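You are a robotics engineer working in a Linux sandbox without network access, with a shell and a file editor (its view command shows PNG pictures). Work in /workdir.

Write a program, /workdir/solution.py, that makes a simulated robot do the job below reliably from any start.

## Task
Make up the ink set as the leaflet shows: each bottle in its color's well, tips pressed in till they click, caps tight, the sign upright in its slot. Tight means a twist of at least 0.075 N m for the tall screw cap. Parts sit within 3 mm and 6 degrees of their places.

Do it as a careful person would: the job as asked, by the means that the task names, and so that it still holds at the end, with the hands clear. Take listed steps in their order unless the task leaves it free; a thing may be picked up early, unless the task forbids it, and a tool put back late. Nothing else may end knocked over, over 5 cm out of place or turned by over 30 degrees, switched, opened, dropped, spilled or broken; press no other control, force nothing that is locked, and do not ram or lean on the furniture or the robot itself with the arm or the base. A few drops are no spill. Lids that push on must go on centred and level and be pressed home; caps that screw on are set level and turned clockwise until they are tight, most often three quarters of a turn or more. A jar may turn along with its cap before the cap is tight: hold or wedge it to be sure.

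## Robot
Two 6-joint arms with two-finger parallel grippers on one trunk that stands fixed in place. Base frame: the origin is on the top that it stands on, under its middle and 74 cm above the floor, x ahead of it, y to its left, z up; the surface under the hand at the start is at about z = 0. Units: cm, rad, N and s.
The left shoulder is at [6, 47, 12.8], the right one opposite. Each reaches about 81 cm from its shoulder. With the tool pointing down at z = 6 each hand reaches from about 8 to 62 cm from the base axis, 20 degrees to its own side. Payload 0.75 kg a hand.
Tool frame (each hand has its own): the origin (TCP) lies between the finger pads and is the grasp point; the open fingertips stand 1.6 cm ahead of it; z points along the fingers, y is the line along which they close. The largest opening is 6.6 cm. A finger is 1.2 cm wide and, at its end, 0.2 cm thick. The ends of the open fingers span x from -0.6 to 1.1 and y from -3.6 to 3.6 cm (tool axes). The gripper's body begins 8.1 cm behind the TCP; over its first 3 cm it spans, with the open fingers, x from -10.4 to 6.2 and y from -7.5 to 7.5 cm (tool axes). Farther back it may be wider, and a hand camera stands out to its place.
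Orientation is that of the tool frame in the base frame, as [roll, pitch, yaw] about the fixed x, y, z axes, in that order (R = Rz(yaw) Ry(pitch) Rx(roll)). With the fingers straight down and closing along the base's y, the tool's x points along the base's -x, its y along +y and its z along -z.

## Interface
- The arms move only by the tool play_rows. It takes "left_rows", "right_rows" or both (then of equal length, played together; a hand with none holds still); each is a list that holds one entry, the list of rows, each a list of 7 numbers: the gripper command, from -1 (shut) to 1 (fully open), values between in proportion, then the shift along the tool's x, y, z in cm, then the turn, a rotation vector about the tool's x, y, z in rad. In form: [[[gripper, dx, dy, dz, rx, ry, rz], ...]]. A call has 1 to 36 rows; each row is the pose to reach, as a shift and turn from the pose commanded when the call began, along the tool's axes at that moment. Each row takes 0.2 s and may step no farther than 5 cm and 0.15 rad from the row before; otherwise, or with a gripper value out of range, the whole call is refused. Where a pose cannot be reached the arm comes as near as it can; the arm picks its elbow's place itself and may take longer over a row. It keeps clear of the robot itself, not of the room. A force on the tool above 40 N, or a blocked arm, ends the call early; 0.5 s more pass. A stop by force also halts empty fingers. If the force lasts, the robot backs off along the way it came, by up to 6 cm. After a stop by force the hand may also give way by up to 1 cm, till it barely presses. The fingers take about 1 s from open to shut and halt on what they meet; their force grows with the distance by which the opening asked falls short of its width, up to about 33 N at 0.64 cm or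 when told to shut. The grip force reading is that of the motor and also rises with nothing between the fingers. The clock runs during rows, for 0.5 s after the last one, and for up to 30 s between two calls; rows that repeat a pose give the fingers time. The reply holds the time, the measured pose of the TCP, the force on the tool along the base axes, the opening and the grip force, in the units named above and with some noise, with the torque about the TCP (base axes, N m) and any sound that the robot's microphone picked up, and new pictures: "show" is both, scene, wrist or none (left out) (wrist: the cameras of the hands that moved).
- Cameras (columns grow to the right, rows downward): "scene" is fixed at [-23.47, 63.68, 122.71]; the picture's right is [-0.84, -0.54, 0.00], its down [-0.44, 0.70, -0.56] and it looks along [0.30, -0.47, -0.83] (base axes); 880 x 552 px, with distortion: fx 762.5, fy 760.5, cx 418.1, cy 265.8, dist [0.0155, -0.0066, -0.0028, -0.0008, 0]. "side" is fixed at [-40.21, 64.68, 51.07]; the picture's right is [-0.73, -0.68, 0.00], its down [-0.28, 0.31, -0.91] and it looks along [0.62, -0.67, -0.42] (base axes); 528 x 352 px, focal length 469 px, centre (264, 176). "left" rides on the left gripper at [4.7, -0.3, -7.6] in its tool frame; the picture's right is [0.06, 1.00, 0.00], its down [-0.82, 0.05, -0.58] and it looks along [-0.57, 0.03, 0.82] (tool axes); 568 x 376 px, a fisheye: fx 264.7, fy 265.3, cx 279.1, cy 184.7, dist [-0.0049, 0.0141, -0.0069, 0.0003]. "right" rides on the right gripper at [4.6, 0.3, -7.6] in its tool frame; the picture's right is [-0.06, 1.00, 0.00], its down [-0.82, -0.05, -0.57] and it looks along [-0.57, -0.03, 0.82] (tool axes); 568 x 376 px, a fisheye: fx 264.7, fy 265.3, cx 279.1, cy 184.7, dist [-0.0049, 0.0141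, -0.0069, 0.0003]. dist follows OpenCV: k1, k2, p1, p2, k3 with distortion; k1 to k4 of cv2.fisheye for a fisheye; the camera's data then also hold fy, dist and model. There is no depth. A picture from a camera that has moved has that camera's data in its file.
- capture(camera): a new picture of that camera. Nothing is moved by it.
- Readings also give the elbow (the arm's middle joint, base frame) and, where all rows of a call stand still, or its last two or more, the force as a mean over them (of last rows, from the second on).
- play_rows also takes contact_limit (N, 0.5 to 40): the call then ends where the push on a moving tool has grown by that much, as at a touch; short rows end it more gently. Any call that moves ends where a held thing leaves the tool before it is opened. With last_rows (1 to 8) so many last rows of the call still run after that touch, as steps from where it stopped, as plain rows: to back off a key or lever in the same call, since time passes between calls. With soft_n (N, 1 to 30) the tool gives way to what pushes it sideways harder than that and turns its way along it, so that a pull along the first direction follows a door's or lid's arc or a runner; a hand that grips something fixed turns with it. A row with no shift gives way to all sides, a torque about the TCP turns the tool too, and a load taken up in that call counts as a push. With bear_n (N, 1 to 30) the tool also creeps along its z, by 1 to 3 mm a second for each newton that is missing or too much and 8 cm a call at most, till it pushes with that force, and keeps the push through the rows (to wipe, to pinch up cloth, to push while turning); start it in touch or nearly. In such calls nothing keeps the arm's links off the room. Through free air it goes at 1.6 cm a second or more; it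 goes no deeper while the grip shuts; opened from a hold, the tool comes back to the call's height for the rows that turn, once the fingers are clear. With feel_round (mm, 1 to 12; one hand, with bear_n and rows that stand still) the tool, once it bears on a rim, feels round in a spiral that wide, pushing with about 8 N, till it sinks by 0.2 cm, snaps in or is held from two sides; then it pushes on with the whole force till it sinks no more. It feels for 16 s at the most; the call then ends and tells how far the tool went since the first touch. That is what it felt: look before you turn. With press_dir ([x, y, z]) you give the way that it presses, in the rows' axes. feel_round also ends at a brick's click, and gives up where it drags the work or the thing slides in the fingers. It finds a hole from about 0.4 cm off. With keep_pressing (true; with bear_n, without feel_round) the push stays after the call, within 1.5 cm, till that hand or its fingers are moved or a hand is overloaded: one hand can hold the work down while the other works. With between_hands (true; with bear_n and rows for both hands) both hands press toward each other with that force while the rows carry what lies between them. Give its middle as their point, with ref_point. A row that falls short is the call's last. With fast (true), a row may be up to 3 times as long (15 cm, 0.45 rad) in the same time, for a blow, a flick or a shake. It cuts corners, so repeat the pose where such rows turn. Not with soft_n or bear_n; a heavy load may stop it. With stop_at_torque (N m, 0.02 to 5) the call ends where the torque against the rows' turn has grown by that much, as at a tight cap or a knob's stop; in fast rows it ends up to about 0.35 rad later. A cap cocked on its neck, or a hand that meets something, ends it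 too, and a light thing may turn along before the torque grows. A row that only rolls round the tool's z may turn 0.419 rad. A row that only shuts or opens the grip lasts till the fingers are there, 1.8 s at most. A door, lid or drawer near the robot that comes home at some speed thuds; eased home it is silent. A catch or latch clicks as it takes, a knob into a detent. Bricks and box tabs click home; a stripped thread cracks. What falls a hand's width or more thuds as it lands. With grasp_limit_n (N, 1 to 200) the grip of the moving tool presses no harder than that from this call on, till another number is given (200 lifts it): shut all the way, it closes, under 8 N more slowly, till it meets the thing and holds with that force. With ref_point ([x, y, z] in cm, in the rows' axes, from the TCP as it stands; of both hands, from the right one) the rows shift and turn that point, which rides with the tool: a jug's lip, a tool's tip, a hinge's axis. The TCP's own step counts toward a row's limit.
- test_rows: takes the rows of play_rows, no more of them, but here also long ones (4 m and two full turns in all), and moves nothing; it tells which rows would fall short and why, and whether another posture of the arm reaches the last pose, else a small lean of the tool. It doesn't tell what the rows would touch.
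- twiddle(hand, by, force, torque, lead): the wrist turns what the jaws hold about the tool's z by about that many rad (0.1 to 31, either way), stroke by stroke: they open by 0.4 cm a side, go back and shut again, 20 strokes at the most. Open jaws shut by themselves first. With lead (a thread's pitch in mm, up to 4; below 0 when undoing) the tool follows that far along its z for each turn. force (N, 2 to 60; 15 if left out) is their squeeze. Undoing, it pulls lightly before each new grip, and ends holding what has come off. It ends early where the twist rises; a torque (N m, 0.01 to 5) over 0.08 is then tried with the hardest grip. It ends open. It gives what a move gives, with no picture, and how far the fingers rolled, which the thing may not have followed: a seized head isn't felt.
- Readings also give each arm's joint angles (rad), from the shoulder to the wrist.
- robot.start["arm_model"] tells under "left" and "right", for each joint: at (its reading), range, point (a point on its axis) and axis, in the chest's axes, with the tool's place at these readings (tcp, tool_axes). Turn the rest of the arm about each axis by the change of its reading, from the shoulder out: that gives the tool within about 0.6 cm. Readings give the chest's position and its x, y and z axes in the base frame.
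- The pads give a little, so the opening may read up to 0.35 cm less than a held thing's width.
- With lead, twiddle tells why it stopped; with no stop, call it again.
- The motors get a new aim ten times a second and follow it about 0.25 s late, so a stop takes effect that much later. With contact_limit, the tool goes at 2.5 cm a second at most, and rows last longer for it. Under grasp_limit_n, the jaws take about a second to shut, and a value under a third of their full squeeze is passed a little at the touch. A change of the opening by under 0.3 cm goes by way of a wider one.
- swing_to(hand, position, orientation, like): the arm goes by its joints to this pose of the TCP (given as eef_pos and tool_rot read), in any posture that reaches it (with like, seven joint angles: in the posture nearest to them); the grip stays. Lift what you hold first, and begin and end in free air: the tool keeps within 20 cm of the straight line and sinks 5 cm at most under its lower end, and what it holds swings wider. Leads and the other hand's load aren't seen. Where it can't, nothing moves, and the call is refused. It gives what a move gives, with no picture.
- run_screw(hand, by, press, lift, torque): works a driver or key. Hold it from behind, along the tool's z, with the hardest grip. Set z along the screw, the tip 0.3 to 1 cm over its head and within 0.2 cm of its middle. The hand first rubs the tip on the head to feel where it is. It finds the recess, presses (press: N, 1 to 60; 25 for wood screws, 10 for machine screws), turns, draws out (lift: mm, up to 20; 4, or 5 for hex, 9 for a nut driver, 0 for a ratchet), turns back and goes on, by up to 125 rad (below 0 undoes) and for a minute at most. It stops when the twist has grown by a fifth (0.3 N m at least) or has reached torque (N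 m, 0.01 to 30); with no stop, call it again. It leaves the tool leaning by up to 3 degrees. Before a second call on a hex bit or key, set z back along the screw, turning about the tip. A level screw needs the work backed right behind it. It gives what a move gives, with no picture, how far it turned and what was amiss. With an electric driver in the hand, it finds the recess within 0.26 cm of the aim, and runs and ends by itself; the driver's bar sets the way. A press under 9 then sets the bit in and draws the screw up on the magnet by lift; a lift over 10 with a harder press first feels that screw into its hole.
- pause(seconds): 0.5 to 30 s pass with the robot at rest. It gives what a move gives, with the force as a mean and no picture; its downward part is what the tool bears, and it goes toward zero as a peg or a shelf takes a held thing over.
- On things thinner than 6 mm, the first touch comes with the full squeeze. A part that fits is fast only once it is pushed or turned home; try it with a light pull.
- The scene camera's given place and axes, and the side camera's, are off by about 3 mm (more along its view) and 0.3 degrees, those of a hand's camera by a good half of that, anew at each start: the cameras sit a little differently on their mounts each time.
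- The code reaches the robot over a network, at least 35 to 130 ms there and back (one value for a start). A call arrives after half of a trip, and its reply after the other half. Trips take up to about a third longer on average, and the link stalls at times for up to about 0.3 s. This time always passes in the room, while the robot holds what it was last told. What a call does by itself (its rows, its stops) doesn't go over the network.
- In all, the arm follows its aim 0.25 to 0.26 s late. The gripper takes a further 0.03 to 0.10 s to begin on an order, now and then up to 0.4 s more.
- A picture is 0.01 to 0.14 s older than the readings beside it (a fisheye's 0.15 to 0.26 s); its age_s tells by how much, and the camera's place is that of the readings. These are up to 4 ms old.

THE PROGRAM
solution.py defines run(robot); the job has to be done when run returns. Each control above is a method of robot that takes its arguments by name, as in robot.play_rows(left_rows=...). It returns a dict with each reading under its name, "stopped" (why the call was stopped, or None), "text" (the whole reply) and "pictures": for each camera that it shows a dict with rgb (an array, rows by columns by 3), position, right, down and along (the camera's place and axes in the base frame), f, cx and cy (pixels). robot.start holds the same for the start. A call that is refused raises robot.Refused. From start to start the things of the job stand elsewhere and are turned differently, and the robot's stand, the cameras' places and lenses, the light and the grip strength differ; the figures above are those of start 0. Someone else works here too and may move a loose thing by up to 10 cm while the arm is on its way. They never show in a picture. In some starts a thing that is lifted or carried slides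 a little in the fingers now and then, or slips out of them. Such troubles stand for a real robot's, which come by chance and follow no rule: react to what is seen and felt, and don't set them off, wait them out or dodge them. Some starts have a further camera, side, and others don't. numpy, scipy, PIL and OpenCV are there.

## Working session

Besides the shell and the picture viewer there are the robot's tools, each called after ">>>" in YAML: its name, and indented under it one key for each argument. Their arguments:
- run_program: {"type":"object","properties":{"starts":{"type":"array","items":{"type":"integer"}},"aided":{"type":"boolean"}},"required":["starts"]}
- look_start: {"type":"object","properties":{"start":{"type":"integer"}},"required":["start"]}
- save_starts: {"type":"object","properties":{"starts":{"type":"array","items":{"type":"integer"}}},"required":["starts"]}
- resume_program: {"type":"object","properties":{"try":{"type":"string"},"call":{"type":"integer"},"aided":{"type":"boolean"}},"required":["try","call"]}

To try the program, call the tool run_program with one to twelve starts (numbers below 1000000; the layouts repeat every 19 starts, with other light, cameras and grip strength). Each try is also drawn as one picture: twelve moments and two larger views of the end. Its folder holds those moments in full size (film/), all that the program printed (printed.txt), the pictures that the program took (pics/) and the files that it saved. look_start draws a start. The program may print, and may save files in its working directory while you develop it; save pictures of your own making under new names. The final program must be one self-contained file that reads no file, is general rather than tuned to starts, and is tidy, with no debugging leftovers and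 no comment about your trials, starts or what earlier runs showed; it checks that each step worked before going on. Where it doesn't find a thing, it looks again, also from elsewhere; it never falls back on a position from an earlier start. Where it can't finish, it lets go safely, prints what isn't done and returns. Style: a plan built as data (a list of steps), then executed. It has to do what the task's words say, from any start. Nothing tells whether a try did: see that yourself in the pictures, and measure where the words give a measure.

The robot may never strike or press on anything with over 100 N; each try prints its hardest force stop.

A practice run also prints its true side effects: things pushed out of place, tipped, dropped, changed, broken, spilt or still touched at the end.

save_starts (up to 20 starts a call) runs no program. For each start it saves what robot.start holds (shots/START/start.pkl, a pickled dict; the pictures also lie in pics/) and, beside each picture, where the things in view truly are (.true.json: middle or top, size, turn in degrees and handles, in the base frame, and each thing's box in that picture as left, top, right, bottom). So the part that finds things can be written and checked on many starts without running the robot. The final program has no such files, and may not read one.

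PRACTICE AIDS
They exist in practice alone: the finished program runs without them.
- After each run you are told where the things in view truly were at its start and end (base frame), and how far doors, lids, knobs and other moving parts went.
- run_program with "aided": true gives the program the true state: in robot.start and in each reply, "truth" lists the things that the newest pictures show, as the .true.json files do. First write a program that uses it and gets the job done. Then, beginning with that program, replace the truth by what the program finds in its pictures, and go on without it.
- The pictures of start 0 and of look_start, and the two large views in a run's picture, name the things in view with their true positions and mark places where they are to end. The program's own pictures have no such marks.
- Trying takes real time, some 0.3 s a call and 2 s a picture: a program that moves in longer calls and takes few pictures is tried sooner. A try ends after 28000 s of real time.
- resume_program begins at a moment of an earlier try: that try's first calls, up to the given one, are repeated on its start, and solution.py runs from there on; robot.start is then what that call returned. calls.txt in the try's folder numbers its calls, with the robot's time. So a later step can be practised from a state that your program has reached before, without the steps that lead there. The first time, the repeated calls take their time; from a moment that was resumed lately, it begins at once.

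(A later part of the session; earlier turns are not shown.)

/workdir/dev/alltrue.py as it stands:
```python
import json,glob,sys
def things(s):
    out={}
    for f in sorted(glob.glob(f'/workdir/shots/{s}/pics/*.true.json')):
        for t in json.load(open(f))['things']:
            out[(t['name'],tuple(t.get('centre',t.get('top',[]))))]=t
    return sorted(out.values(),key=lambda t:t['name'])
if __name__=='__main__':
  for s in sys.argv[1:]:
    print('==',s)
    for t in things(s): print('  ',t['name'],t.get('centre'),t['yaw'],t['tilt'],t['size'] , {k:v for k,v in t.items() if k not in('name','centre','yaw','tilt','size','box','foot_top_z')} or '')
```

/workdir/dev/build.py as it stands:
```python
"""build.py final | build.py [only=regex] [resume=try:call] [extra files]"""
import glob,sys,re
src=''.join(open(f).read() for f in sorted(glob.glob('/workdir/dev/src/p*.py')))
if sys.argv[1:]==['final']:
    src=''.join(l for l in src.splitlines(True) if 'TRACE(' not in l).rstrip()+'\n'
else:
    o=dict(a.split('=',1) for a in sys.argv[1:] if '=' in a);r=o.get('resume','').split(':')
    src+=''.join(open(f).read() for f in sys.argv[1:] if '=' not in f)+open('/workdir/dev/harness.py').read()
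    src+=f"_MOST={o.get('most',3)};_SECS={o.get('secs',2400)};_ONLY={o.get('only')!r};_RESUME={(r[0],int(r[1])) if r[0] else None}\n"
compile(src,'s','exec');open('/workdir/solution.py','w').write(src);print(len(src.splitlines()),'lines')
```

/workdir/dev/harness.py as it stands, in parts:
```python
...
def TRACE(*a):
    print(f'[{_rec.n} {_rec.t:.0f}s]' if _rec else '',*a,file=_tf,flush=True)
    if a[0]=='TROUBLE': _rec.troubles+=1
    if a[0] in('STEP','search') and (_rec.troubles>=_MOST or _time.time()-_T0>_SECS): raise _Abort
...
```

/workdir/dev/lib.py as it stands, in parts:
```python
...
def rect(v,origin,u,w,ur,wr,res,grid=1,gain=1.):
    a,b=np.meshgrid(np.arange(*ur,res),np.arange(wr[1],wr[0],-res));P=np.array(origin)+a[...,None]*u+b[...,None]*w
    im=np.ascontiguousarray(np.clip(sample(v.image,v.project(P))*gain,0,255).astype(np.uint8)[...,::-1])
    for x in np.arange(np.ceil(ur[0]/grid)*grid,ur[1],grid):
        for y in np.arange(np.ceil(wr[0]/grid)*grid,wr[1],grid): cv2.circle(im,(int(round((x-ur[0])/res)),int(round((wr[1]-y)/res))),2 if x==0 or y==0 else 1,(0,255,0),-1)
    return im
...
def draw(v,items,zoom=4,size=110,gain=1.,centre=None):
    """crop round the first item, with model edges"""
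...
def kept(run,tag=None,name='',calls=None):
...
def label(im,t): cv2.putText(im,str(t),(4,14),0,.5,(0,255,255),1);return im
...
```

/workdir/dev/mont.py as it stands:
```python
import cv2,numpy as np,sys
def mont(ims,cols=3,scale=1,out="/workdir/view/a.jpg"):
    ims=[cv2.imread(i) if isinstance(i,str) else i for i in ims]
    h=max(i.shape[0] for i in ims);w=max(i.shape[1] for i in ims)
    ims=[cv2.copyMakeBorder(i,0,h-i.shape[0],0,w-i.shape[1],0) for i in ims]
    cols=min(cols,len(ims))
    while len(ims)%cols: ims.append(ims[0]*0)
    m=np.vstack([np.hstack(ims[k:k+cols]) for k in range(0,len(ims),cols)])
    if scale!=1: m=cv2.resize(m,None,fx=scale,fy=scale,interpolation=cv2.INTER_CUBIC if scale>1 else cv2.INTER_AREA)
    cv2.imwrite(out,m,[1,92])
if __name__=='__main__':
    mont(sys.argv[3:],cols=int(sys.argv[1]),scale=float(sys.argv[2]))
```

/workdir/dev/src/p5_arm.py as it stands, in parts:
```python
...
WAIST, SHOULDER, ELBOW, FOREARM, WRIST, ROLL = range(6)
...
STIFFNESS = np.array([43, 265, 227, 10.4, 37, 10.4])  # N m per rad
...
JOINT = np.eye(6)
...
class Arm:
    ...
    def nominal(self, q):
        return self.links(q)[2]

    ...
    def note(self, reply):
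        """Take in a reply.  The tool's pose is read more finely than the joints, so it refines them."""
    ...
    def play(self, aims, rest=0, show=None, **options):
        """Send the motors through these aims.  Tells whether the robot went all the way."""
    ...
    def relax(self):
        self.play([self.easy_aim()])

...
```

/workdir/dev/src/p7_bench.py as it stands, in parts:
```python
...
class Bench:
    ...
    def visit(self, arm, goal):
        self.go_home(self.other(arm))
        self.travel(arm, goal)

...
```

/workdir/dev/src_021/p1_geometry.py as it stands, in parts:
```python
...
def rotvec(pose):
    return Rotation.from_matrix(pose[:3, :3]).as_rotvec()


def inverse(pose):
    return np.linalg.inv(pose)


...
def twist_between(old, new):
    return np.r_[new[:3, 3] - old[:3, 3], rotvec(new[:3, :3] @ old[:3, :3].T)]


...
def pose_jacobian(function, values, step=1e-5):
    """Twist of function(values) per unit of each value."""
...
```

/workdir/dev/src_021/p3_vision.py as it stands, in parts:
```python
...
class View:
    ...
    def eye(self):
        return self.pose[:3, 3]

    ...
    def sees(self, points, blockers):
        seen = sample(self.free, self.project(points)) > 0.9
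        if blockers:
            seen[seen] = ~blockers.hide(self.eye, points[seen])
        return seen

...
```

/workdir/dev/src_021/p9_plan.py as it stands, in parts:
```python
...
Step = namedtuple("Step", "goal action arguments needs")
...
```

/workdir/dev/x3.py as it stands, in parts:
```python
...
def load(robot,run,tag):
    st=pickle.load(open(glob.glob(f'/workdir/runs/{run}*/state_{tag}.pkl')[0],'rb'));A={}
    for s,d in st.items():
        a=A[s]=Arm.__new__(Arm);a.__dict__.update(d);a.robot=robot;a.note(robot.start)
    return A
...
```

```bash
cd /workdir/dev; grep -E "STEP" ../runs/022_start8/trace.txt;  W=140 ./tr 022_start8 290 700 "follow| view |travel|settle|push|slip|closed" | cut -c1-130 | tail -75
```

```text
[199 0s] STEP green tip clicked in cpu 1
[230 356s] STEP red tip clicked in cpu 1
[259 392s] STEP blue tip clicked in cpu 2
[288 428s] STEP orange tip clicked in cpu 3
[316 461s] STEP purple tip clicked in cpu 4
[342 494s] STEP yellow tip clicked in cpu 5
[367 526s] STEP green cap tight cpu 6
[437 629s] STEP blue cap tight cpu 8
[508 738s] STEP sign in its slot cpu 9
[616 858s] STEP sign in its slot cpu 12
[652 907s] STEP hands clear cpu 13
[364 522s] LOWERED tip [0. 0. 0.] [-1.65 -1.68 -0.54 -1.31 0.19 0.1]
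[367 526s] STEP green cap tight cpu 6
[367 526s] PICK cap right tilt 23 cost 1.62 [-8.88 -18.34 3.29] U -> [3.43 7.01 8.72] U
[369 530s] confirm cap 0.62 0.62 17 [-0.47 0.26 -0.18 0. 0. 0.] err? 
[371 532s] confirm cap 0.8 0.84 20 [-0.12 0.2 -0.41 0. 0. 0.] err? 
[377 542s] inhand cap 37 0.95 [-0.1 0. 0.9 0. -0.86 -0.] err? err? 
[379 544s] inhand cap 37 0.97 [0.01 0. -0. -0. -0.17 0.] err? err? 
[388 552s] LOWERED cap [0. 0. 0.] [0.44 0.31 6.05 -0.66 0.3 -0.25]
[391 555s] inhand cap 35 0.92 [0.03 -0. -0.07 0. -0.1 0.] err? err? 
[403 566s] LOWERED cap [0. 0. 0.] [-0.96 -1.15 -0.69 -1.01 1.2 -0.11]
[406 569s] above left 0.0 [0.92 0.57 1.1 -0.04 1.44 -0.04]
[409 580s] confirm cap 0.45 0.45 16 [-0.64 -0.97 0.07 0. 0. 0.] err? 
[411 582s] confirm cap 0.6 0.69 20 [-0.17 -0.31 0. 0. 0. 0.] err? 
[418 595s] twist True 4.937 0.01 [-0.09, 0.04, 0.05] [-4.0, 4.5, 3.9] [3.51 6.93 11.53] 2.32
[418 595s] TWISTED False 4.94 [3.51 6.93 11.53]
[425 611s] twist True 4.94 0.005 [0.22, 0.09, 0.07] [2.7, -2.0, 5.4] [3.56 6.98 11.4] 2.27
[425 611s] TWISTED False 9.88 [3.56 6.98 11.4]
[432 624s] ! play_rows {'stopped': 'stopped in row 20 (left hand): the torque grew by the amount asked; the commanded pose is now 
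[432 624s] twist False 2.768 0.0 [0.0, -0.02, -0.01] [-1.2, 1.0, 0.1] [3.44 7.1 11.33] 2.29
[433 625s] ! play_rows {'stopped': 'stopped in row 3 (left hand): the torque grew by the amount asked; the commanded pose is now t
[433 625s] twist False 2.779 0.0 [-0.01, -0.02, 0.12] [-0.7, 0.1, 0.3] [3.45 7.1 11.33] 2.29
[433 625s] TWISTED True 12.66 [3.45 7.1 11.33]
[437 629s] confirm cap 0.6 0.6 15 [0.53 1.25 -0.02 0. 0. 0.] err? 
[437 629s] STEP blue cap tight cpu 8
[437 629s] PICK cap right tilt 15 cost 0.98 [4.78 -23.77 3.26] U -> [3.38 0.05 8.7] U
[440 638s] confirm cap 0.73 0.73 17 [0.5 -0.29 -0.24 0. 0. 0.] err? 
[442 640s] confirm cap 0.76 0.71 20 [0.15 0.24 -0.4 0. 0. 0.] err? 
[451 652s] inhand cap 30 0.81 [-0.1 0. 0.34 -0. -0.41 0.] err? err? 
[453 654s] inhand cap 34 0.92 [0.02 -0. -0.02 0. -0.02 -0.] err? err? 
[462 662s] LOWERED cap [0. 0. 0.] [-0.5 -2.1 -0.3 -1.49 0.89 -0.13]
[465 665s] above left 0.0 [1. 0.89 0.52 -0.04 1.7 -0.04]
[468 676s] confirm cap 0.48 0.48 17 [-0.01 -0.72 0.06 0. 0. 0.] err? 
[470 678s] confirm cap 0.58 0.61 20 [-0.2 -0.14 0.07 0. 0. 0.] err? 
[481 696s] twist True 4.942 0.01 [-0.22, -0.22, 0.04] [-2.7, 3.3, 1.2] [3.31 0. 11.47] 2.34
[481 696s] TWISTED False 4.94 [3.31 0. 11.47]
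[490 713s] twist True 4.943 0.005 [0.28, 0.11, 0.0] [9.0, -16.7, 11.8] [3.43 -0.02 11.03] 2.37
[490 713s] TWISTED False 9.89 [3.43 -0.02 11.03]
[503 732s] ! play_rows {'stopped': 'stopped in row 19 (left hand): the torque grew by the amount asked; the commanded pose is now 
[503 732s] twist False 2.726 0.0 [-0.08, -0.16, -0.02] [-1.1, 0.6, 1.9] [3.35 -0.08 11.24] 2.38
[504 734s] ! play_rows {'stopped': 'stopped in row 4 (left hand): the torque grew by the amount asked; the commanded pose is now t
[504 734s] twist False 2.758 0.0 [-0.26, -0.06, -0.02] [-2.6, 3.5, -2.1] [3.39 -0.07 11.41] 2.38
[504 734s] TWISTED True 12.64 [3.39 -0.07 11.41]
[508 738s] confirm cap 0.46 0.46 15 [0.44 0.72 -0.01 0. 0. 0.] err? 
[508 738s] STEP sign in its slot cpu 9
[513 751s] confirm sign 0.42 0.32 8 [1.22 0.55 -0.41 0.07 -3.1 0.34] err[-3.7 0.5 -0.] tilt 3/6 
[513 751s] PICK sign left tilt -30 cost 1.72 [13.73 0.05 7.4] U -> [7.55 0. 3.22] U
[516 761s] confirm sign 0.47 0.47 6 [-0. -0.16 -0. 0. 0.19 -0.31] err[-3.5 0.3 0.] tilt 3/6 
[518 763s] confirm sign 0.65 0.64 7 [-0.39 -0.33 -0.01 0.01 0.15 -0.11] err[-3.7 -0. 0.] tilt 3/6 
[524 770s] inhand sign 21 0.64 [0.79 0. 0.44 -0. 0.3 -0.] err[-0.2 -0. 0.4] tilt 0/0 err[-0.2 -0.6 0.4] tilt 0/0 
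[526 773s] inhand sign 21 0.66 [0.97 0. 0.34 0. 0.43 0.] err[-0.1 -1. 0.5] tilt 1/1 err[-0.1 -1.5 0.7] tilt 1/1 
[536 782s] LOWERED sign [0. 0. 0.] [-0.3 2.38 11.66 0.32 -0.02 -0.27]
[539 785s] inhand sign 21 0.66 [1.01 0. 0.48 -0. 0.57 -0.] err[0.1 -0.4 0.2] tilt 1/1 err[0.1 -0.9 0.3] tilt 1/1 
[548 793s] LOWERED sign [0. 0. 0.] [0.48 -0.24 10.73 0.41 0.01 -0.17]
[551 796s] inhand sign 20 0.61 [0.87 0. 0.25 -0. 0.43 -0.] err[-0.1 -0.9 0.9] tilt 1/1 err[-0.1 -1.3 1.1] tilt 1/1 
[560 804s] LOWERED sign [0.2 0. 0.] [1.45 0.85 11.39 -0.25 0.38 -0.13]
[563 807s] inhand sign 21 0.64 [1.22 -0. 0.49 0. 0.68 -0.] err[0.4 -1.7 0.] tilt 1/1 err[0.4 -2.3 0.2] tilt 1/1 
[568 812s] LOWERED sign [0. 0.2 0.] [-0.08 3.84 10.77 0.07 -0.38 0.]
[571 814s] inhand sign 21 0.62 [1.03 0. 0.22 -0. 0.49 0.] err[-0.3 -1.7 0.8] tilt 1/1 err[-0.3 -2.2 1.1] tilt 1/1 
[580 823s] LOWERED sign [-0.2 0. 0.] [-1.57 0.85 9.78 0.39 -0.34 -0.55]
[583 826s] inhand sign 20 0.59 [0.5 0. -0.19 0. 0.14 0.] err[-0.1 -2.9 0.3] tilt 0/3 err[-0.1 -3.1 0.7] tilt 0/3 
[594 836s] LOWERED sign [-0. -0.2 0.] [0.79 -1.3 10.78 -0.17 0.17 -0.01]
[595 837s] TROUBLE the sign does not go in
[599 841s] inhand sign 20 0.59 [0.55 -0. 0.06 0. 0.23 -0.] err[-0.1 -3.7 0.2] tilt 3/5 err[-0.1 -4. 0.4] tilt 3/5 
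[601 844s] inhand sign 19 0.56 [0.6 -0. 0.1 -0. 0.25 0.] err[0.2 -4.3 0.9] tilt 3/5 err[0.2 -4.6 1.1] tilt 3/5 
[612 854s] LOWERED sign [0. 0. 0.] [2.63 0.35 16.04 -0.12 -1.05 -0.46]
[616 858s] STEP sign in its slot cpu 12
[620 868s] confirm sign 0.45 0.72 10 [3.36 0.14 0. -0.01 -1.65 -2.03] err[-1.1 4.3 -7.1] tilt 4/12 
[620 868s] PICK sign right tilt 30 cost 1.69 [13.89 0.03 7.39] U -> [7.55 0. 3.22] U
[623 878s] confirm sign 0.73 0.73 6 [0. 0. -0.01 -0.01 -0.15 1.98] err[-1.3 4.1 -7.1] tilt 5/12 
[625 880s] confirm sign 0.76 0.67 10 [0.83 -0.44 0.05 0.01 -0.33 0.31] err[-0.8 3.6 -7.1] tilt 5/12 
[634 890s] inhand sign 21 0.38 [-0.04 0. 0.03 0. -0.02 0.] err[-0.4 4.7 -7.6] tilt 0/11 err[-0.4 4.7 -7.6] tilt 0/11 
[636 892s] inhand sign 18 0.32 [0.55 -0. -0.18 0. 0.27 -0.] err[-0.2 4.4 -7.3] tilt 1/11 err[-0.2 4.2 -7.4] tilt 1/11 
[648 903s] LOWERED sign [0. 0. 0.] [-0.85 -3.23 -1.94 -1.18 0.85 -0.]
[652 907s] confirm sign 0.76 0.76 7 [-0.06 -0.27 -0.04 0.01 -0.2 -0.02] err[-0.8 5.7 -5.3] tilt 0/9 
[652 907s] STEP hands clear cpu 13
```

```bash
cd /workdir/dev; cat > q.py <<'E'
from lib import *
out=pickle.load(open('slack.pkl','rb'))
np.set_printoptions(precision=1)
Z0=[d for d in out if np.abs(d[7]-d[6]).max()<1e-7]
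D=np.array([(d[5]-d[4])*1000 for d in Z0]);print('zero rows',len(D),np.percentile(np.abs(D),[25,50,75,90,97],axis=0))
for j in range(6):
    S=[d for d in out if abs(d[7]-d[6])[j]<4e-4 and np.abs(d[7]-d[6]).max()>1e-3 and d[8]<4]
    if S: print(j,len(S),np.percentile([abs(d[5]-d[4])[j]*1000 for d in S],[25,50,75,90,97]))
for d in out:
    if d[0]=='021_start8' and 203<=d[2]<=223: print(d[2],d[8],'daim',(d[7]-d[6])*1000,'dq',(d[5]-d[4])*1000,'off',(d[5]-d[7])*1000)
E
python3 q.py
```

```text
zero rows 1092 [[0.1 0.2 0.4 0.  0.3 0.1]
 [0.2 0.4 0.7 0.1 0.6 0.2]
 [0.4 0.7 1.1 0.7 1.  0.7]
 [0.8 1.1 1.6 1.6 1.8 1.6]
 [1.4 2.3 3.1 2.9 4.1 3.9]]
0 1873 [0.1 0.3 0.6 1.2 2.3]
1 827 [0.3 0.8 2.3 5.1 7.6]
2 806 [ 0.4  1.1  3.1  7.6 12.3]
3 914 [0.2 0.6 1.3 2.2 4.1]
4 224 [0.4 1.  2.6 4.9 9.5]
5 1383 [0.2 0.6 1.4 2.9 5.8]
203 5 daim [   0.7   41.3   90.6   19.2 -122.   -37.7] dq [   0.1   40.2   82.6   20.  -130.6  -22.8] off [ -1.1  -4.4 -11.1  -7.7   4.5   9. ]
204 1 daim [0. 0. 0. 0. 0. 0.] dq [-0.2  0.2  2.1  0.2 -2.3 -0.6] off [-1.3 -4.2 -9.  -7.5  2.1  8.4]
205 2 daim [  0.5   6.3   8.3   2.4 -11.9  -6.8] dq [ 0.3  5.9  4.7  1.7 -8.4 -9. ] off [ -1.4  -4.6 -12.6  -8.2   5.7   6.1]
206 2 daim [ 0.   0.   0.   3.6 12.7  0. ] dq [ 0.5  0.7  5.   4.1  7.3 -6.3] off [-1.  -3.8 -7.5 -7.7  0.3 -0.2]
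207 2 daim [ -0.2 -42.4  -0.3  -6.6 -11.8   0.1] dq [-0.1  0.2 -0.3 -0.6 -3.9 -2.3] off [-0.9 38.7 -7.6 -1.7  8.1 -2.6]
208 2 daim [-0.  -1.2 -0.   0.  -0.5 -0. ] dq [-0.1 -0.4 -0.5 -0.1  0.7  0.1] off [-1.  39.4 -8.  -1.7  9.3 -2.5]
209 2 daim [-0.  -0.9 -0.   0.  -0.3 -0. ] dq [-0.  -0.6 -0.2 -0.1  0.6  0.1] off [-1.1 39.7 -8.2 -1.8 10.3 -2.4]
210 2 daim [-0.  -0.7  0.   0.  -0.7 -0. ] dq [-0.2 -0.9  0.2  1.1 -0.6 -0.6] off [-1.3 39.5 -8.  -0.7 10.3 -2.9]
211 1 daim [-0.  0. -0.  0.  0.  0.] dq [ 0.2 -0.7  0.5 -0.7 -6.8  0.7] off [-1.1 38.9 -7.5 -1.4  3.5 -2.2]
212 5 daim [ -0.3 -53.4 -83.3 -21.  125.9  35.2] dq [  0.4 -54.4 -69.  -25.8 120.1  32.7] off [-0.4 37.9  6.8 -6.3 -2.2 -4.8]
213 13 daim [ 295.2  197.6 -507.2   14.4  359.8  -19.1] dq [ 297.1  170.7 -529.8    8.4  372.2   -6.5] off [  1.6  10.9 -15.7 -12.2  10.2   7.8]
214 1 daim [-0.  0. -0.  0.  0.  0.] dq [ 0.1  0.3 -0.9 -0.   0.3  0.2] off [  1.7  11.2 -16.6 -12.2  10.5   7.9]
215 4 daim [  -5.7  -66.9  130.4    6.6 -100.4  -24.7] dq [  -2.1  -30.9  133.9    2.3 -102.5  -22.7] off [  5.3  47.2 -13.1 -16.5   8.5   9.9]
216 1 daim [-0.  0.  0.  0.  0.  0.] dq [-0.1 -0.7  1.1  0.  -0.4 -0.1] off [  5.2  46.5 -12.  -16.5   8.1   9.8]
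217 2 daim [  6.   44.3  16.3   1.9 -18.1  -5.6] dq [  1.7  -1.   31.4   5.2 -32.3  -9.6] off [  0.8   1.2   3.1 -13.3  -6.1   5.8]
218 2 daim [ -0.5 -49.2  -2.    0.2   1.    0.1] dq [ 0.9 -7.1  0.7  0.   4.6 -0.9] off [  2.3  43.3   5.8 -13.5  -2.5   4.8]
219 2 daim [ 0.   0.   0.  -9.2 -4.8 -0.1] dq [ 0.3 -0.8 -1.2 -0.9 -0.1  0.8] off [ 2.6 42.5  4.5 -5.1  2.3  5.7]
220 2 daim [-0.   0.   0.  -2.1 -1.2 -0. ] dq [ 0.2 -1.  -5.4 -8.6  1.2 -0. ] off [  2.8  41.5  -0.8 -11.6   4.7   5.6]
221 2 daim [ 0.5 45.8  0.3  6.7  2.3  0. ] dq [-0.5  5.1 -1.1  4.  -3.7 -0.3] off [  1.7   0.8  -2.2 -14.2  -1.2   5.3]
222 2 daim [0.  0.  0.  1.6 7.9 0. ] dq [ 0.3  2.6 -1.6  3.9  6.8 -3.1] off [  2.    3.3  -3.8 -12.   -2.3   2.2]
223 2 daim [-0.   0.  -0.  -7.9 -5.9 -0. ] dq [ -0.2   5.8 -15.3  -4.5  11.2  -1.1] off [  1.8   9.1 -19.1  -8.5  14.8   1.2]
```

```bash
cd /workdir/dev; cat > x6.py <<'E'

def _exp(job):
    a=job.arms[1];job.visit(a,np.array([.97,.7,.6,0,1.6,0]));a.relax()
    def say(t):
        J=pose_jacobian(a.nominal,a.q);J[:3]/=100;tau=J.T@np.r_[a.reply['right_wrist_force'],a.reply['right_wrist_torque']]
        TRACE(t,np.round((a.q-q0)*1000,1),np.round(tau/STIFFNESS*1000,1))
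    q0=a.q
    for i in range(6): a.note(job.robot.pause(seconds=.7));say('pause')
    for i in range(6): a.note(job.robot.play_rows(right_rows=[[[1,0,0,0,0,0,0]]]));say('zero')
    for i in range(6): a.note(job.robot.play_rows(right_rows=[[[1,0,0,0,0,0,0]]*4]));say('zero4')
    for i in range(6): a.note(job.robot.play_rows(right_rows=[[[1,0,0,.01*(-1)**i,0,0,0]]]));say('tiny')
    for i in range(8): a.play([a.aim+JOINT[SHOULDER]*.004*(-1)**i]);say('sh4')
    for i in range(8): a.play([a.aim+JOINT[SHOULDER]*.004*(-1)**i],3);say('sh4 rest')
    for i in range(8): a.play([a.aim+JOINT[ROLL]*.2*(-1)**i],0);say('roll')
make_plan=lambda:[Step('green tip clicked in',_exp,(),None)]
E
python3 build.py resume=021_start8:199 x6.py
```

```text
1708 lines
```

>>> resume_program:
  try: "021_start8"
  call: 199
  aided: true

```text
start 8: the program ran to its end; ended at 374 s after 51 calls; force stops 0; side effects: none; picture: runs/023_start8/film.png
truly, at the start (base frame, cm): square red bottle middle [36.4, 14.7, 4.3], turned 8.0 degrees; square orange bottle middle [31.3, 34.6, 3.1], turned 18.0 degrees; square yellow bottle middle [35.7, 27.1, 4.3], turned 73.0 degrees; square green bottle middle [43.4, 27.6, 4.3], turned -150.0 degrees; square blue bottle middle [23.7, 10.7, 4.3], turned -5.0 degrees; square purple bottle middle [47.6, 36.1, 3.1], turned 37.0 degrees; rainbow sign middle [48.7, 0.0, 7.5], turned -90.0 degrees; dropper tip middle [50.5, -6.9, 2.8], turned -164.0 degrees; tall screw cap middle [27.7, -29.3, 3.3], turned 54.0 degrees; dropper tip middle [15.6, -28.5, 1.6], turned -177.0 degrees; tall screw cap middle [39.0, -35.0, 2.1], turned -179.0 degrees; dropper tip middle [34.1, -28.0, 2.8], turned -109.0 degrees; tall screw cap middle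 [23.3, -25.7, 3.3], turned 6.0 degrees; dropper tip middle [24.3, -35.0, 1.6], turned 149.0 degrees; tall screw cap middle [18.9, -33.0, 2.1], turned -71.0 degrees; dropper tip middle [35.4, -23.8, 2.8], turned 131.0 degrees
truly, at the end (base frame, cm): square red bottle middle [31.0, 7.0, 6.3], turned 0.0 degrees; square orange bottle middle [31.0, 0.0, 6.3], turned -90.0 degrees; square yellow bottle middle [31.0, -7.0, 6.3], turned 91.0 degrees; square green bottle middle [37.8, 7.0, 6.3], turned -180.0 degrees; square blue bottle middle [37.8, 0.0, 6.3], turned -90.0 degrees; square purple bottle middle [37.8, -7.0, 6.3], turned -91.0 degrees; rainbow sign middle [48.6, 0.0, 7.4], turned -90.0 degrees; dropper tip middle [50.5, -6.9, 2.8], turned -164.0 degrees; tall screw cap middle [27.7, -29.3, 3.3], turned 54.0 degrees; dropper tip middle [15.6, -28.5, 1.6], turned -177.0 degrees; tall screw cap middle [39.0, -35.0, 2.1], turned -179.0 degrees; dropper tip middle [34.1, -28.0, 2.8], turned -109.0 degrees; tall screw cap middle [23.3, -25.7, 3.3], turned 6.0 degrees; dropper tip middle [24.3, -35.0, 1.6], turned 149.0 degrees; tall screw cap middle [18.9, -33.0, 2.1], turned -71.0 degrees; dropper tip middle [35.4, -23.8, 2.8], turned 131.0 degrees
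real 43 cpu 1 calls 250
```

```bash
cd /workdir/dev; ./tr 023_start8 200 300 | cut -d' ' -f3-
```

```text
travel right 0 0 1.9 [0.97 0.7 0.6 0. 1.6 0.]
pause [-0.3 0.1 -1.8 0. 0.5 -0.2] [4.2 6.2 10.9 -1.1 55.8 0.1]
pause [-0.3 0.3 -2.5 0. 0.6 -0.3] [0.5 6.6 10.8 -2.3 54. 0.2]
pause [-0.4 0.5 -3.1 0.2 1. -0.3] [11. 3.8 8.7 12.3 50.5 2.8]
pause [-0.6 1.3 -5.1 0.3 2.2 -0.8] [1. 4.8 8.6 -0.9 44.9 -0.6]
pause [-0.8 1.5 -5.3 0.3 2.2 -0.9] [-1. 3.3 6.2 -9.5 32.8 -1.1]
pause [-0.8 1.4 -5.4 0.3 2.3 -0.9] [3.4 2.2 5.6 -0.9 33.5 1.3]
zero [-0.9 1.5 -5.6 0.3 2.2 -1.] [4.4 2.6 5.7 2.2 32.3 3.6]
zero [-0.9 1.5 -5.6 0.3 2.2 -1.] [7.9 3.5 5.8 7.6 28.9 -1.8]
zero [-0.9 1.8 -6.1 0.3 2.6 -1.] [2.5 2.1 5.3 1.1 31.9 3.1]
zero [-0.8 1.8 -6.1 -0.1 2.6 0.7] [-4.7 2.5 4.3 -12.2 21.4 3.3]
zero [-1. 1.9 -6.3 -0. 2.5 0.6] [-8.1 1.1 3.6 -18.8 23. 0.9]
zero [-1. 1.9 -6.2 -0. 2.4 0.6] [1. 2.9 4.9 -5.8 25.4 -2.7]
zero4 [-1.1 1.8 -5.9 -0. 2.5 0.5] [5.5 0.9 3.4 5. 22.3 1.1]
zero4 [-1.1 1.8 -5.9 -0. 2.5 0.5] [14.8 1.1 2.9 20.3 17.6 4.4]
zero4 [-1.2 2. -6. -0. 2.3 0.4] [-8.4 1.7 3.5 -14.1 20.1 4.1]
zero4 [-1.2 2.3 -6.5 -0. 2.6 0.4] [12.6 2.1 3.4 13.7 17.2 -1.1]
zero4 [-1.2 2.4 -6.4 -0. 2.5 0.4] [3.2 -0.4 1.7 -0.5 14.8 0.5]
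zero4 [-1.3 2.4 -6.4 0.3 2.5 0.3] [14.2 -0.4 1.7 17.9 15.1 2.2]
tiny [-1.6 2.7 -6.5 0.3 2.2 0.1] [1.6 3.4 3.6 -3.8 12.8 -2.4]
tiny [-1.6 2.7 -6.5 0.3 2.2 0.1] [1.4 -1.1 0.8 -0.1 11.2 -2.4]
tiny [-1.6 2.7 -6.5 0.3 2.2 0.1] [2.6 0.7 1.9 1.1 11.5 3.]
tiny [-1.6 2.6 -5.5 0.3 2.3 0.1] [-10.5 -7.1 -10.7 -16.6 -50.1 3.3]
tiny [-1.6 2.8 -5.2 0.3 2.1 0.1] [4.2 -9. -11.6 7.7 -48. 1.3]
tiny [-1.3 3.1 -4.9 0.3 1.7 0.3] [0.7 -6.7 -9.9 0.4 -45.8 0.7]
sh4 [-1.2 2.9 -3.3 0.3 -1.6 0.4] [3.2 -9.5 -11.9 5. -47.8 1.9]
sh4 [-1.4 4.6 -15.4 0.3 7. 0.3] [3.1 11. 19.6 -0.7 104.5 0.6]
sh4 [-1. 3.4 -4.8 0.3 -1.9 0.5] [7. -7.9 -10.8 6.7 -47.1 1.9]
sh4 [-1.3 5. -19.4 0.3 9.2 0.4] [-1.4 10.8 19. -4.1 101. 2.3]
sh4 [-1.2 3.2 -3.7 0.3 -3.2 0.4] [0.6 -7.9 -10.6 -0.2 -45. -0.3]
sh4 [-1.2 4.2 -5.5 0.3 1.5 0.5] [13.4 8.8 14.6 18.9 73.3 -2.8]
sh4 [-1.1 3.6 -4. 0.3 -2.1 0.5] [5. -7.5 -10.2 6.9 -44.2 2.7]
sh4 [-1.1 4.4 -5.1 0.3 -1.4 0.5] [-4.9 2.1 2.3 -11.5 6.5 6.2]
sh4 rest [-1.2 2.4 11.4 0.3 -10.2 0.3] [6.9 -9.9 -13.5 8.5 -57.9 -1.3]
sh4 rest [-0.9 2. 18. 0.2 -15. 0.6] [-1.5 -8.1 -15.3 1.7 -80.2 -0.9]
sh4 rest [-0.9 0.9 27.3 0.2 -22.6 0.6] [-3.9 -9.1 -16.2 -0.9 -81.9 2.9]
sh4 rest [-1.2 2.1 21.5 0.6 -15.9 -1.3] [-7.5 11.5 14.8 -6.9 60.7 -1.8]
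sh4 rest [-1.3 1. 23.4 0.3 -18.6 0.3] [7. -1.2 -5.7 12.5 -37. -0.2]
sh4 rest [-1.3 1.6 21.5 0.3 -17.2 0.3] [8.4 5.4 4.5 12.7 8.3 -0.7]
sh4 rest [-1.4 0.6 30. 0.3 -24.3 0.1] [-5.6 -7. -14.9 -6.5 -81.8 0.3]
sh4 rest [-1.2 0.7 25.9 -0.1 -19. 0.3] [-1.3 9. 11. 3.4 42.5 0.4]
roll [-1.1 1.6 11.6 -2.1 -10.7 190.2] [-13.2 9.8 15.1 -21.6 72.1 4.9]
roll [-1.2 1. 8.1 -2.3 -7.2 10.3] [-4.2 8.1 11.8 -6.1 53.6 0.9]
roll [-0.4 3.1 1.7 -2.9 -2.5 190.8] [19.6 9.8 16. 21.9 79.4 -3.3]
roll [-1.4 -0.2 26.1 -1.4 -19.6 6.1] [3. -6.8 -15.3 4.7 -85.9 0.1]
roll [-0.8 2.1 17.2 -6.1 -11.6 195.1] [-13.5 11.3 14.9 -17.8 62.6 -0.6]
roll [-1.2 1.2 14. -3.7 -12.1 3.4] [4.3 -0. -1.7 1.9 -13.7 0.8]
roll [-0.9 0.7 15.5 -3.2 -12.7 195.9] [-12.4 -6.3 -12.3 -16. -65.7 -1.4]
roll [-1. 0.8 8.4 -3.1 -7.6 0.6] [2.3 -0.6 -1.8 -3.3 -10.3 -0.7]
```

```bash
cd /workdir/dev; cat > x6.py <<'E'

def _exp(job):
    a=job.arms[1];job.visit(a,np.array([.6,.1,1.6,0,1.4,0]))
    T0=a.nominal(a.q);d=np.array([1,-1,-1,1,-1,1])*.03;m=inverse(T0)@a.nominal(a.q+d);f=np.r_[m[:3,3],rotvec(m)];m=inverse(m);b=np.r_[m[:3,3],rotvec(m)];TRACE(f)
    def go(*rows): a.note(job.robot.play_rows(right_rows=[[[1,*map(float,r)] for r in rows]]));return twist_between(T0,a.nominal(a.q))*np.repeat([10,1000],3)
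    R={}
    for k,n in (('one',1),('four',4)):
        R[k]=np.array([[go(*[f]*n),go(*[b]*n)] for i in range(14)])
    for k in (200,100,50,25,12):
        go(b);go(f);R[k]=np.array([go(f/k) for i in range(12)]);go(-f*12/k)
    go(b);go(f);R['ramp']=np.array([go(*[f/200*j for j in range(1,9)]) for i in range(12)])
    _pk.dump(R,open('x.pkl','wb'))
make_plan=lambda:[Step('green tip clicked in',_exp,(),None)]
E
python3 build.py resume=021_start8:199 x6.py
```

```text
1706 lines
```

>>> resume_program:
  try: "021_start8"
  call: 199

```text
start 8: the program ran to its end; ended at 322 s after 2 calls; force stops 0; side effects: none; picture: runs/024_start8/film.png
truly, at the start (base frame, cm): square red bottle middle [36.4, 14.7, 4.3], turned 8.0 degrees; square orange bottle middle [31.3, 34.6, 3.1], turned 18.0 degrees; square yellow bottle middle [35.7, 27.1, 4.3], turned 73.0 degrees; square green bottle middle [43.4, 27.6, 4.3], turned -150.0 degrees; square blue bottle middle [23.7, 10.7, 4.3], turned -5.0 degrees; square purple bottle middle [47.6, 36.1, 3.1], turned 37.0 degrees; rainbow sign middle [48.7, 0.0, 7.5], turned -90.0 degrees; dropper tip middle [50.5, -6.9, 2.8], turned -164.0 degrees; tall screw cap middle [27.7, -29.3, 3.3], turned 54.0 degrees; dropper tip middle [15.6, -28.5, 1.6], turned -177.0 degrees; tall screw cap middle [39.0, -35.0, 2.1], turned -179.0 degrees; dropper tip middle [34.1, -28.0, 2.8], turned -109.0 degrees; tall screw cap middle [23.3, -25.7, 3.3], turned 6.0 degrees; dropper tip middle [24.3, -35.0, 1.6], turned 149.0 degrees; tall screw cap middle [18.9, -33.0, 2.1], turned -71.0 degrees; dropper tip middle [35.4, -23.8, 2.8], turned 131.0 degrees
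truly, at the end (base frame, cm): square red bottle middle [31.0, 7.0, 6.3], turned 0.0 degrees; square orange bottle middle [31.0, 0.0, 6.3], turned -90.0 degrees; square yellow bottle middle [31.0, -7.0, 6.3], turned 91.0 degrees; square green bottle middle [37.8, 7.0, 6.3], turned -180.0 degrees; square blue bottle middle [37.8, 0.0, 6.3], turned -90.0 degrees; square purple bottle middle [37.8, -7.0, 6.3], turned -91.0 degrees; rainbow sign middle [48.6, 0.0, 7.4], turned -90.0 degrees; dropper tip middle [50.5, -6.9, 2.8], turned -164.0 degrees; tall screw cap middle [27.7, -29.3, 3.3], turned 54.0 degrees; dropper tip middle [15.6, -28.5, 1.6], turned -177.0 degrees; tall screw cap middle [39.0, -35.0, 2.1], turned -179.0 degrees; dropper tip middle [34.1, -28.0, 2.8], turned -109.0 degrees; tall screw cap middle [23.3, -25.7, 3.3], turned 6.0 degrees; dropper tip middle [24.3, -35.0, 1.6], turned 149.0 degrees; tall screw cap middle [18.9, -33.0, 2.1], turned -71.0 degrees; dropper tip middle [35.4, -23.8, 2.8], turned 131.0 degrees
Traceback (most recent call last):
  File "solution.py", line 1702, in run
    carry_out(job,step) or print('Not done:',step.goal)
    ~~~~~~~~~^^^^^^^^^^
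  File "solution.py", line 1591, in carry_out
    step.action(job, *step.arguments)
    ~~~~~~~~~~~^^^^^^^^^^^^^^^^^^^^^^
  File "solution.py", line 1611, in _exp
    T0=a.nominal(a.q);d=np.array([1,-1,-1,1,-1,1])*.03;m=inverse(T0)@a.nominal(a.q+d);f=np.r_[m[:3,3],rotvec(m)];m=inverse(m);b=np.r_[m[:3,3],rotvec(m)];TRACE(f)
                                                                                                                                                         ~~~~~^^^
  File "solution.py", line 1651, in TRACE
    if a[0]=='TROUBLE': _rec.troubles+=1
       ^^^^^^^^^^^^^^^
ValueError: The truth value of an array with more than one element is ambiguous. Use a.any() or a.all()

real 5 cpu 1 calls 201
```

```bash
cd /workdir/dev; tail -1 ../runs/024*/trace.txt; python3 - <<'E'
from lib import *
np.set_printoptions(precision=2)
R=pickle.load(open(glob.glob('../runs/024*/x.pkl')[0],'rb'))
for k in('one','four'): print(k);print(np.round(R[k][:,0].T,1))
for k in R:
    if k not in('one','four'): D=np.diff(R[k],axis=0);print(k,D.mean(0),D.std(0))
E
```

```text
Traceback (most recent call last):
  File "<stdin>", line 3, in <module>
IndexError: list index out of range
```

```bash
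cd /workdir/dev; sed -i 's/TRACE(f)/TRACE("f",f)/' x6.py; python3 build.py resume=021_start8:199 x6.py
```

```text
1706 lines
```

>>> resume_program:
  try: "021_start8"
  call: 199
  aided: true

```text
start 8: the program ran to its end; ended at 470 s after 147 calls; force stops 0; side effects: none; picture: runs/025_start8/film.png
truly, at the start (base frame, cm): square red bottle middle [36.4, 14.7, 4.3], turned 8.0 degrees; square orange bottle middle [31.3, 34.6, 3.1], turned 18.0 degrees; square yellow bottle middle [35.7, 27.1, 4.3], turned 73.0 degrees; square green bottle middle [43.4, 27.6, 4.3], turned -150.0 degrees; square blue bottle middle [23.7, 10.7, 4.3], turned -5.0 degrees; square purple bottle middle [47.6, 36.1, 3.1], turned 37.0 degrees; rainbow sign middle [48.7, 0.0, 7.5], turned -90.0 degrees; dropper tip middle [50.5, -6.9, 2.8], turned -164.0 degrees; tall screw cap middle [27.7, -29.3, 3.3], turned 54.0 degrees; dropper tip middle [15.6, -28.5, 1.6], turned -177.0 degrees; tall screw cap middle [39.0, -35.0, 2.1], turned -179.0 degrees; dropper tip middle [34.1, -28.0, 2.8], turned -109.0 degrees; tall screw cap middle [23.3, -25.7, 3.3], turned 6.0 degrees; dropper tip middle [24.3, -35.0, 1.6], turned 149.0 degrees; tall screw cap middle [18.9, -33.0, 2.1], turned -71.0 degrees; dropper tip middle [35.4, -23.8, 2.8], turned 131.0 degrees
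truly, at the end (base frame, cm): square red bottle middle [31.0, 7.0, 6.3], turned 0.0 degrees; square orange bottle middle [31.0, 0.0, 6.3], turned -90.0 degrees; square yellow bottle middle [31.0, -7.0, 6.3], turned 91.0 degrees; square green bottle middle [37.8, 7.0, 6.3], turned -180.0 degrees; square blue bottle middle [37.8, 0.0, 6.3], turned -90.0 degrees; square purple bottle middle [37.8, -7.0, 6.3], turned -91.0 degrees; rainbow sign middle [48.6, 0.0, 7.4], turned -90.0 degrees; dropper tip middle [50.5, -6.9, 2.8], turned -164.0 degrees; tall screw cap middle [27.7, -29.3, 3.3], turned 54.0 degrees; dropper tip middle [15.6, -28.5, 1.6], turned -177.0 degrees; tall screw cap middle [39.0, -35.0, 2.1], turned -179.0 degrees; dropper tip middle [34.1, -28.0, 2.8], turned -109.0 degrees; tall screw cap middle [23.3, -25.7, 3.3], turned 6.0 degrees; dropper tip middle [24.3, -35.0, 1.6], turned 149.0 degrees; tall screw cap middle [18.9, -33.0, 2.1], turned -71.0 degrees; dropper tip middle [35.4, -23.8, 2.8], turned 131.0 degrees
real 125 cpu 1 calls 346
```

```bash
cd /workdir/dev; tail -1 ../runs/025*/trace.txt; python3 - <<'E'
from lib import *
np.set_printoptions(precision=2)
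R=pickle.load(open(glob.glob('../runs/025*/x.pkl')[0],'rb'))
for k in('one','four'): print(k);print(np.round(R[k][:,0].T,1))
for k in R:
    if k not in('one','four'): D=np.diff(R[k],axis=0);print(k,D.mean(0),D.std(0))
E
```

```text
[201 322s] f [-1.14  1.81 -2.17 -0.03 -0.09  0.  ]
one
[[  0.2   0.   -0.6  -0.6  -1.5  -0.3  -1.9  -1.   -2.1  -2.   -0.8  -0.1  -0.5  -0.3]
 [ 21.7  20.5  20.8  21.3  23.   23.4  22.9  23.   23.2  22.4  23.5  23.6  22.4  22.6]
 [  9.6   7.2   6.9   7.4   9.8   9.6   7.4   9.5   5.6   6.8   9.6  10.8   7.2   6.1]
 [ 52.4  51.3  52.5  52.9  56.5  53.5  52.4  55.6  52.   50.8  53.2  53.3  50.6  53.6]
 [-34.2 -32.7 -27.5 -31.4 -31.2 -32.1 -27.4 -30.  -29.7 -28.4 -35.8 -35.3 -28.7 -29.2]
 [  3.6   5.5   5.6   5.8   4.1   3.6   2.    2.    1.9   1.9   3.6   1.8   3.5   1.7]]
four
[[ -1.4  -1.6   0.6  -0.9  -0.9  -0.1  -0.2   0.4  -0.    0.4   1.3   0.7  -0.8  -0.7]
 [ 22.6  23.3  21.2  22.8  24.7  20.3  21.3  21.6  23.   22.5  21.3  21.5  23.1  21.9]
 [  5.    8.6   8.1   9.3   8.7   7.    9.4  10.    7.6   8.4   8.    9.1   6.5   8. ]
 [ 53.   52.1  59.2  54.8  58.4  53.7  57.8  60.   55.8  55.   57.4  55.8  54.9  53.8]
 [-32.1 -32.7 -33.9 -34.5 -30.5 -29.2 -29.8 -33.1 -32.7 -34.4 -34.6 -32.2 -34.1 -31.4]
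 [  2.5   1.7   4.1   1.9   4.    3.7   4.    4.    1.9   3.7   5.8   3.8   3.8   3.7]]
200 [ 0.05  0.17  0.27  0.89 -0.5   0.01] [0.09 0.17 0.11 1.21 0.75 0.38]
100 [ 0.06  0.27  0.32  1.06 -0.63  0.01] [0.2  0.25 0.18 0.93 0.93 0.71]
50 [-0.05  0.56  0.28  1.33 -1.13 -0.45] [0.48 0.5  0.22 2.2  2.32 2.13]
25 [ 0.1   0.79  0.7   2.6  -1.49 -0.46] [0.33 0.31 0.54 1.31 1.47 2.29]
12 [ 0.07  1.75  1.69  6.44 -4.43 -0.5 ] [0.64 0.56 0.5  2.91 3.34 2.8 ]
ramp [ 0.04  0.87  0.81  2.3  -2.28 -0.25] [0.38 0.36 0.26 1.56 1.84 2.32]
```

```bash
cd /workdir/dev; cat > q.py <<'E'
from lib import *
ims=[]
for k in kept('022_start8',None,'sign',(513,518,526,652)):
    for v in k.views[-2:] if k.n==513 else k.views[-1:]: ims.append(label(draw(v,[(k.part.edges,k.before if k.tag=='inhand' else k.after)],2,260,1.3),k.n))
mont(ims,3)
E
python3 q.py
```

```text
(no output)
```

View /workdir/view/a.jpg

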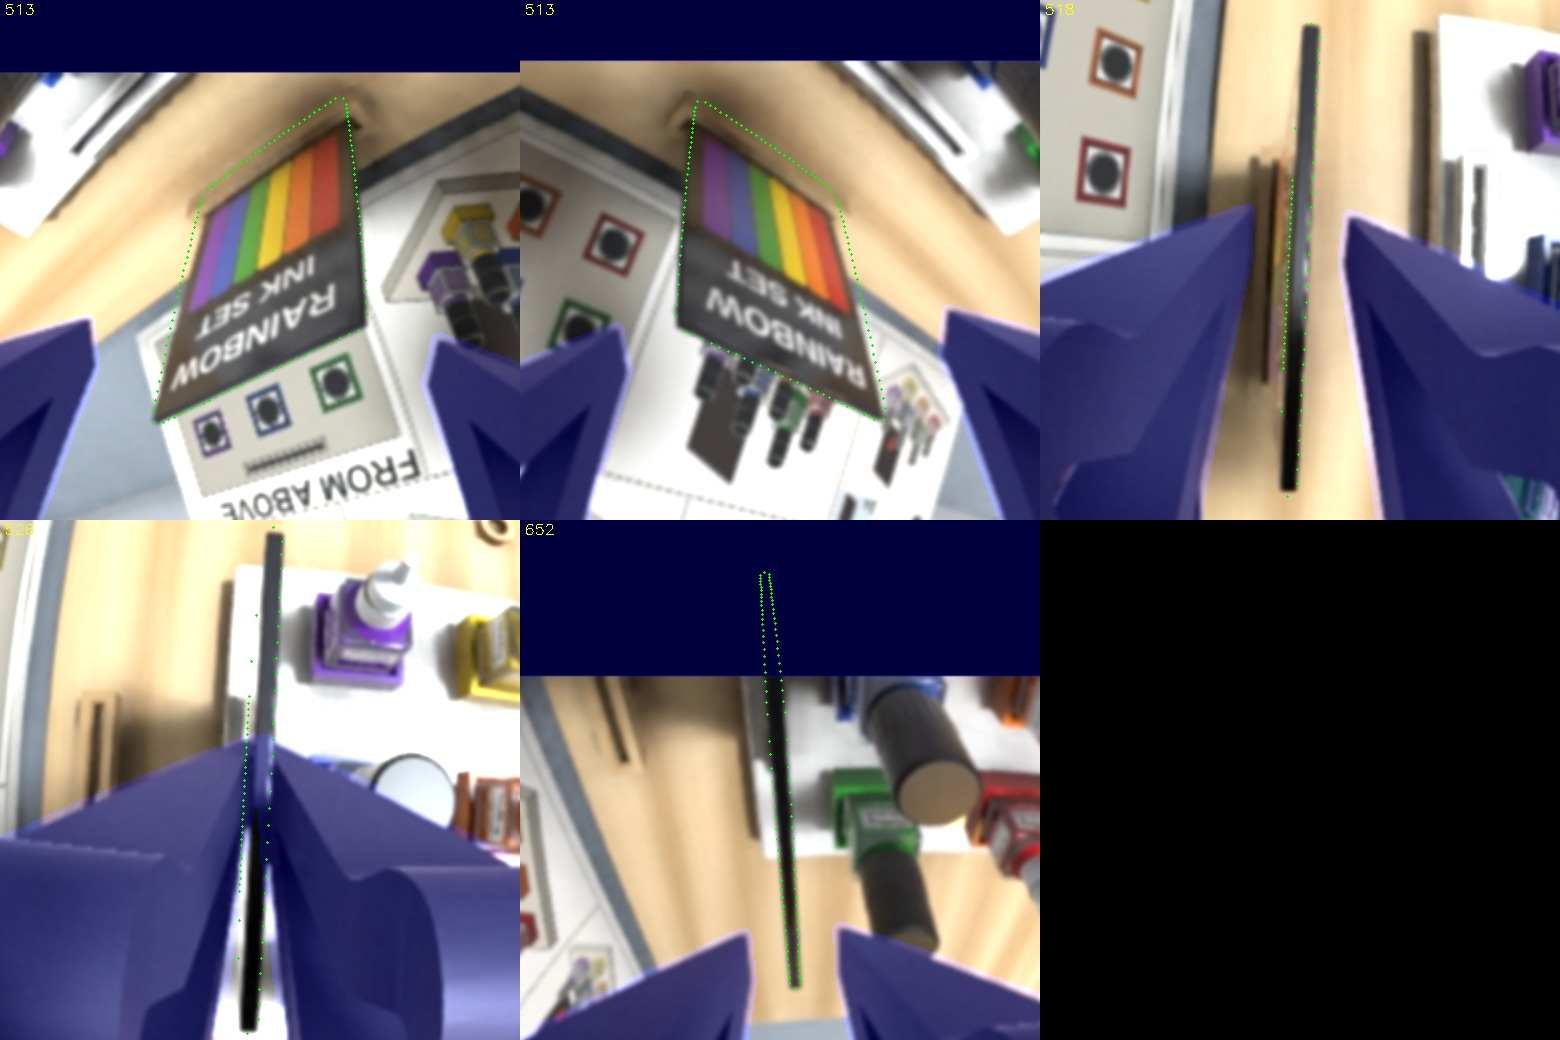

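```bash
cd /workdir/dev; grep -h "closed sign" ../runs/02[12]*/trace.txt; cat > q.py <<'E'
from lib import *
print([t for t in things(8) if 'sign' in t['name']])
V=[]
for r in('022_start8','021_start0'):
  c=[]
  for k in kept(r,'inhand','',range(600)):
    v=k.views[0];P=np.array([[7.55,-4.5,4.3],[7.55,0,4.3],[7.55,4.5,4.3]])
    if v.sees(P,None).all(): c.append((abs(v.eye[0]-7.55),v))
    c=sorted(c,key=lambda x:x[0])[:2]
  V+=[v for _,v in c]
for v in V: print(v.call,v.eye)
mont([rect(v,(7.55,0,4.3),Y,X,(-5.2,5.2),(-1.1,1.1),.008,.5,.9) for v in V],1)
E
python3 q.py
```

```text
[2842 4590s] closed sign 0.2
[2194 2874s] closed sign 0.19
[521 766s] closed sign 0.19
[631 886s] closed sign 0.19
[{'name': 'rainbow sign', 'centre': [48.7, 0.0, 7.5], 'size': [8.0, 0.3, 12.5], 'yaw': -90.0, 'tilt': 3, 'foot_top_z': [1.2, 13.7], 'box': [170, 146, 188, 208]}]
451 [ 0.72  -5.829 23.281]
272 [ 0.647 -6.255 22.119]
284 [-3.596  4.351 20.332]
235 [-5.102  7.124 20.268]
```

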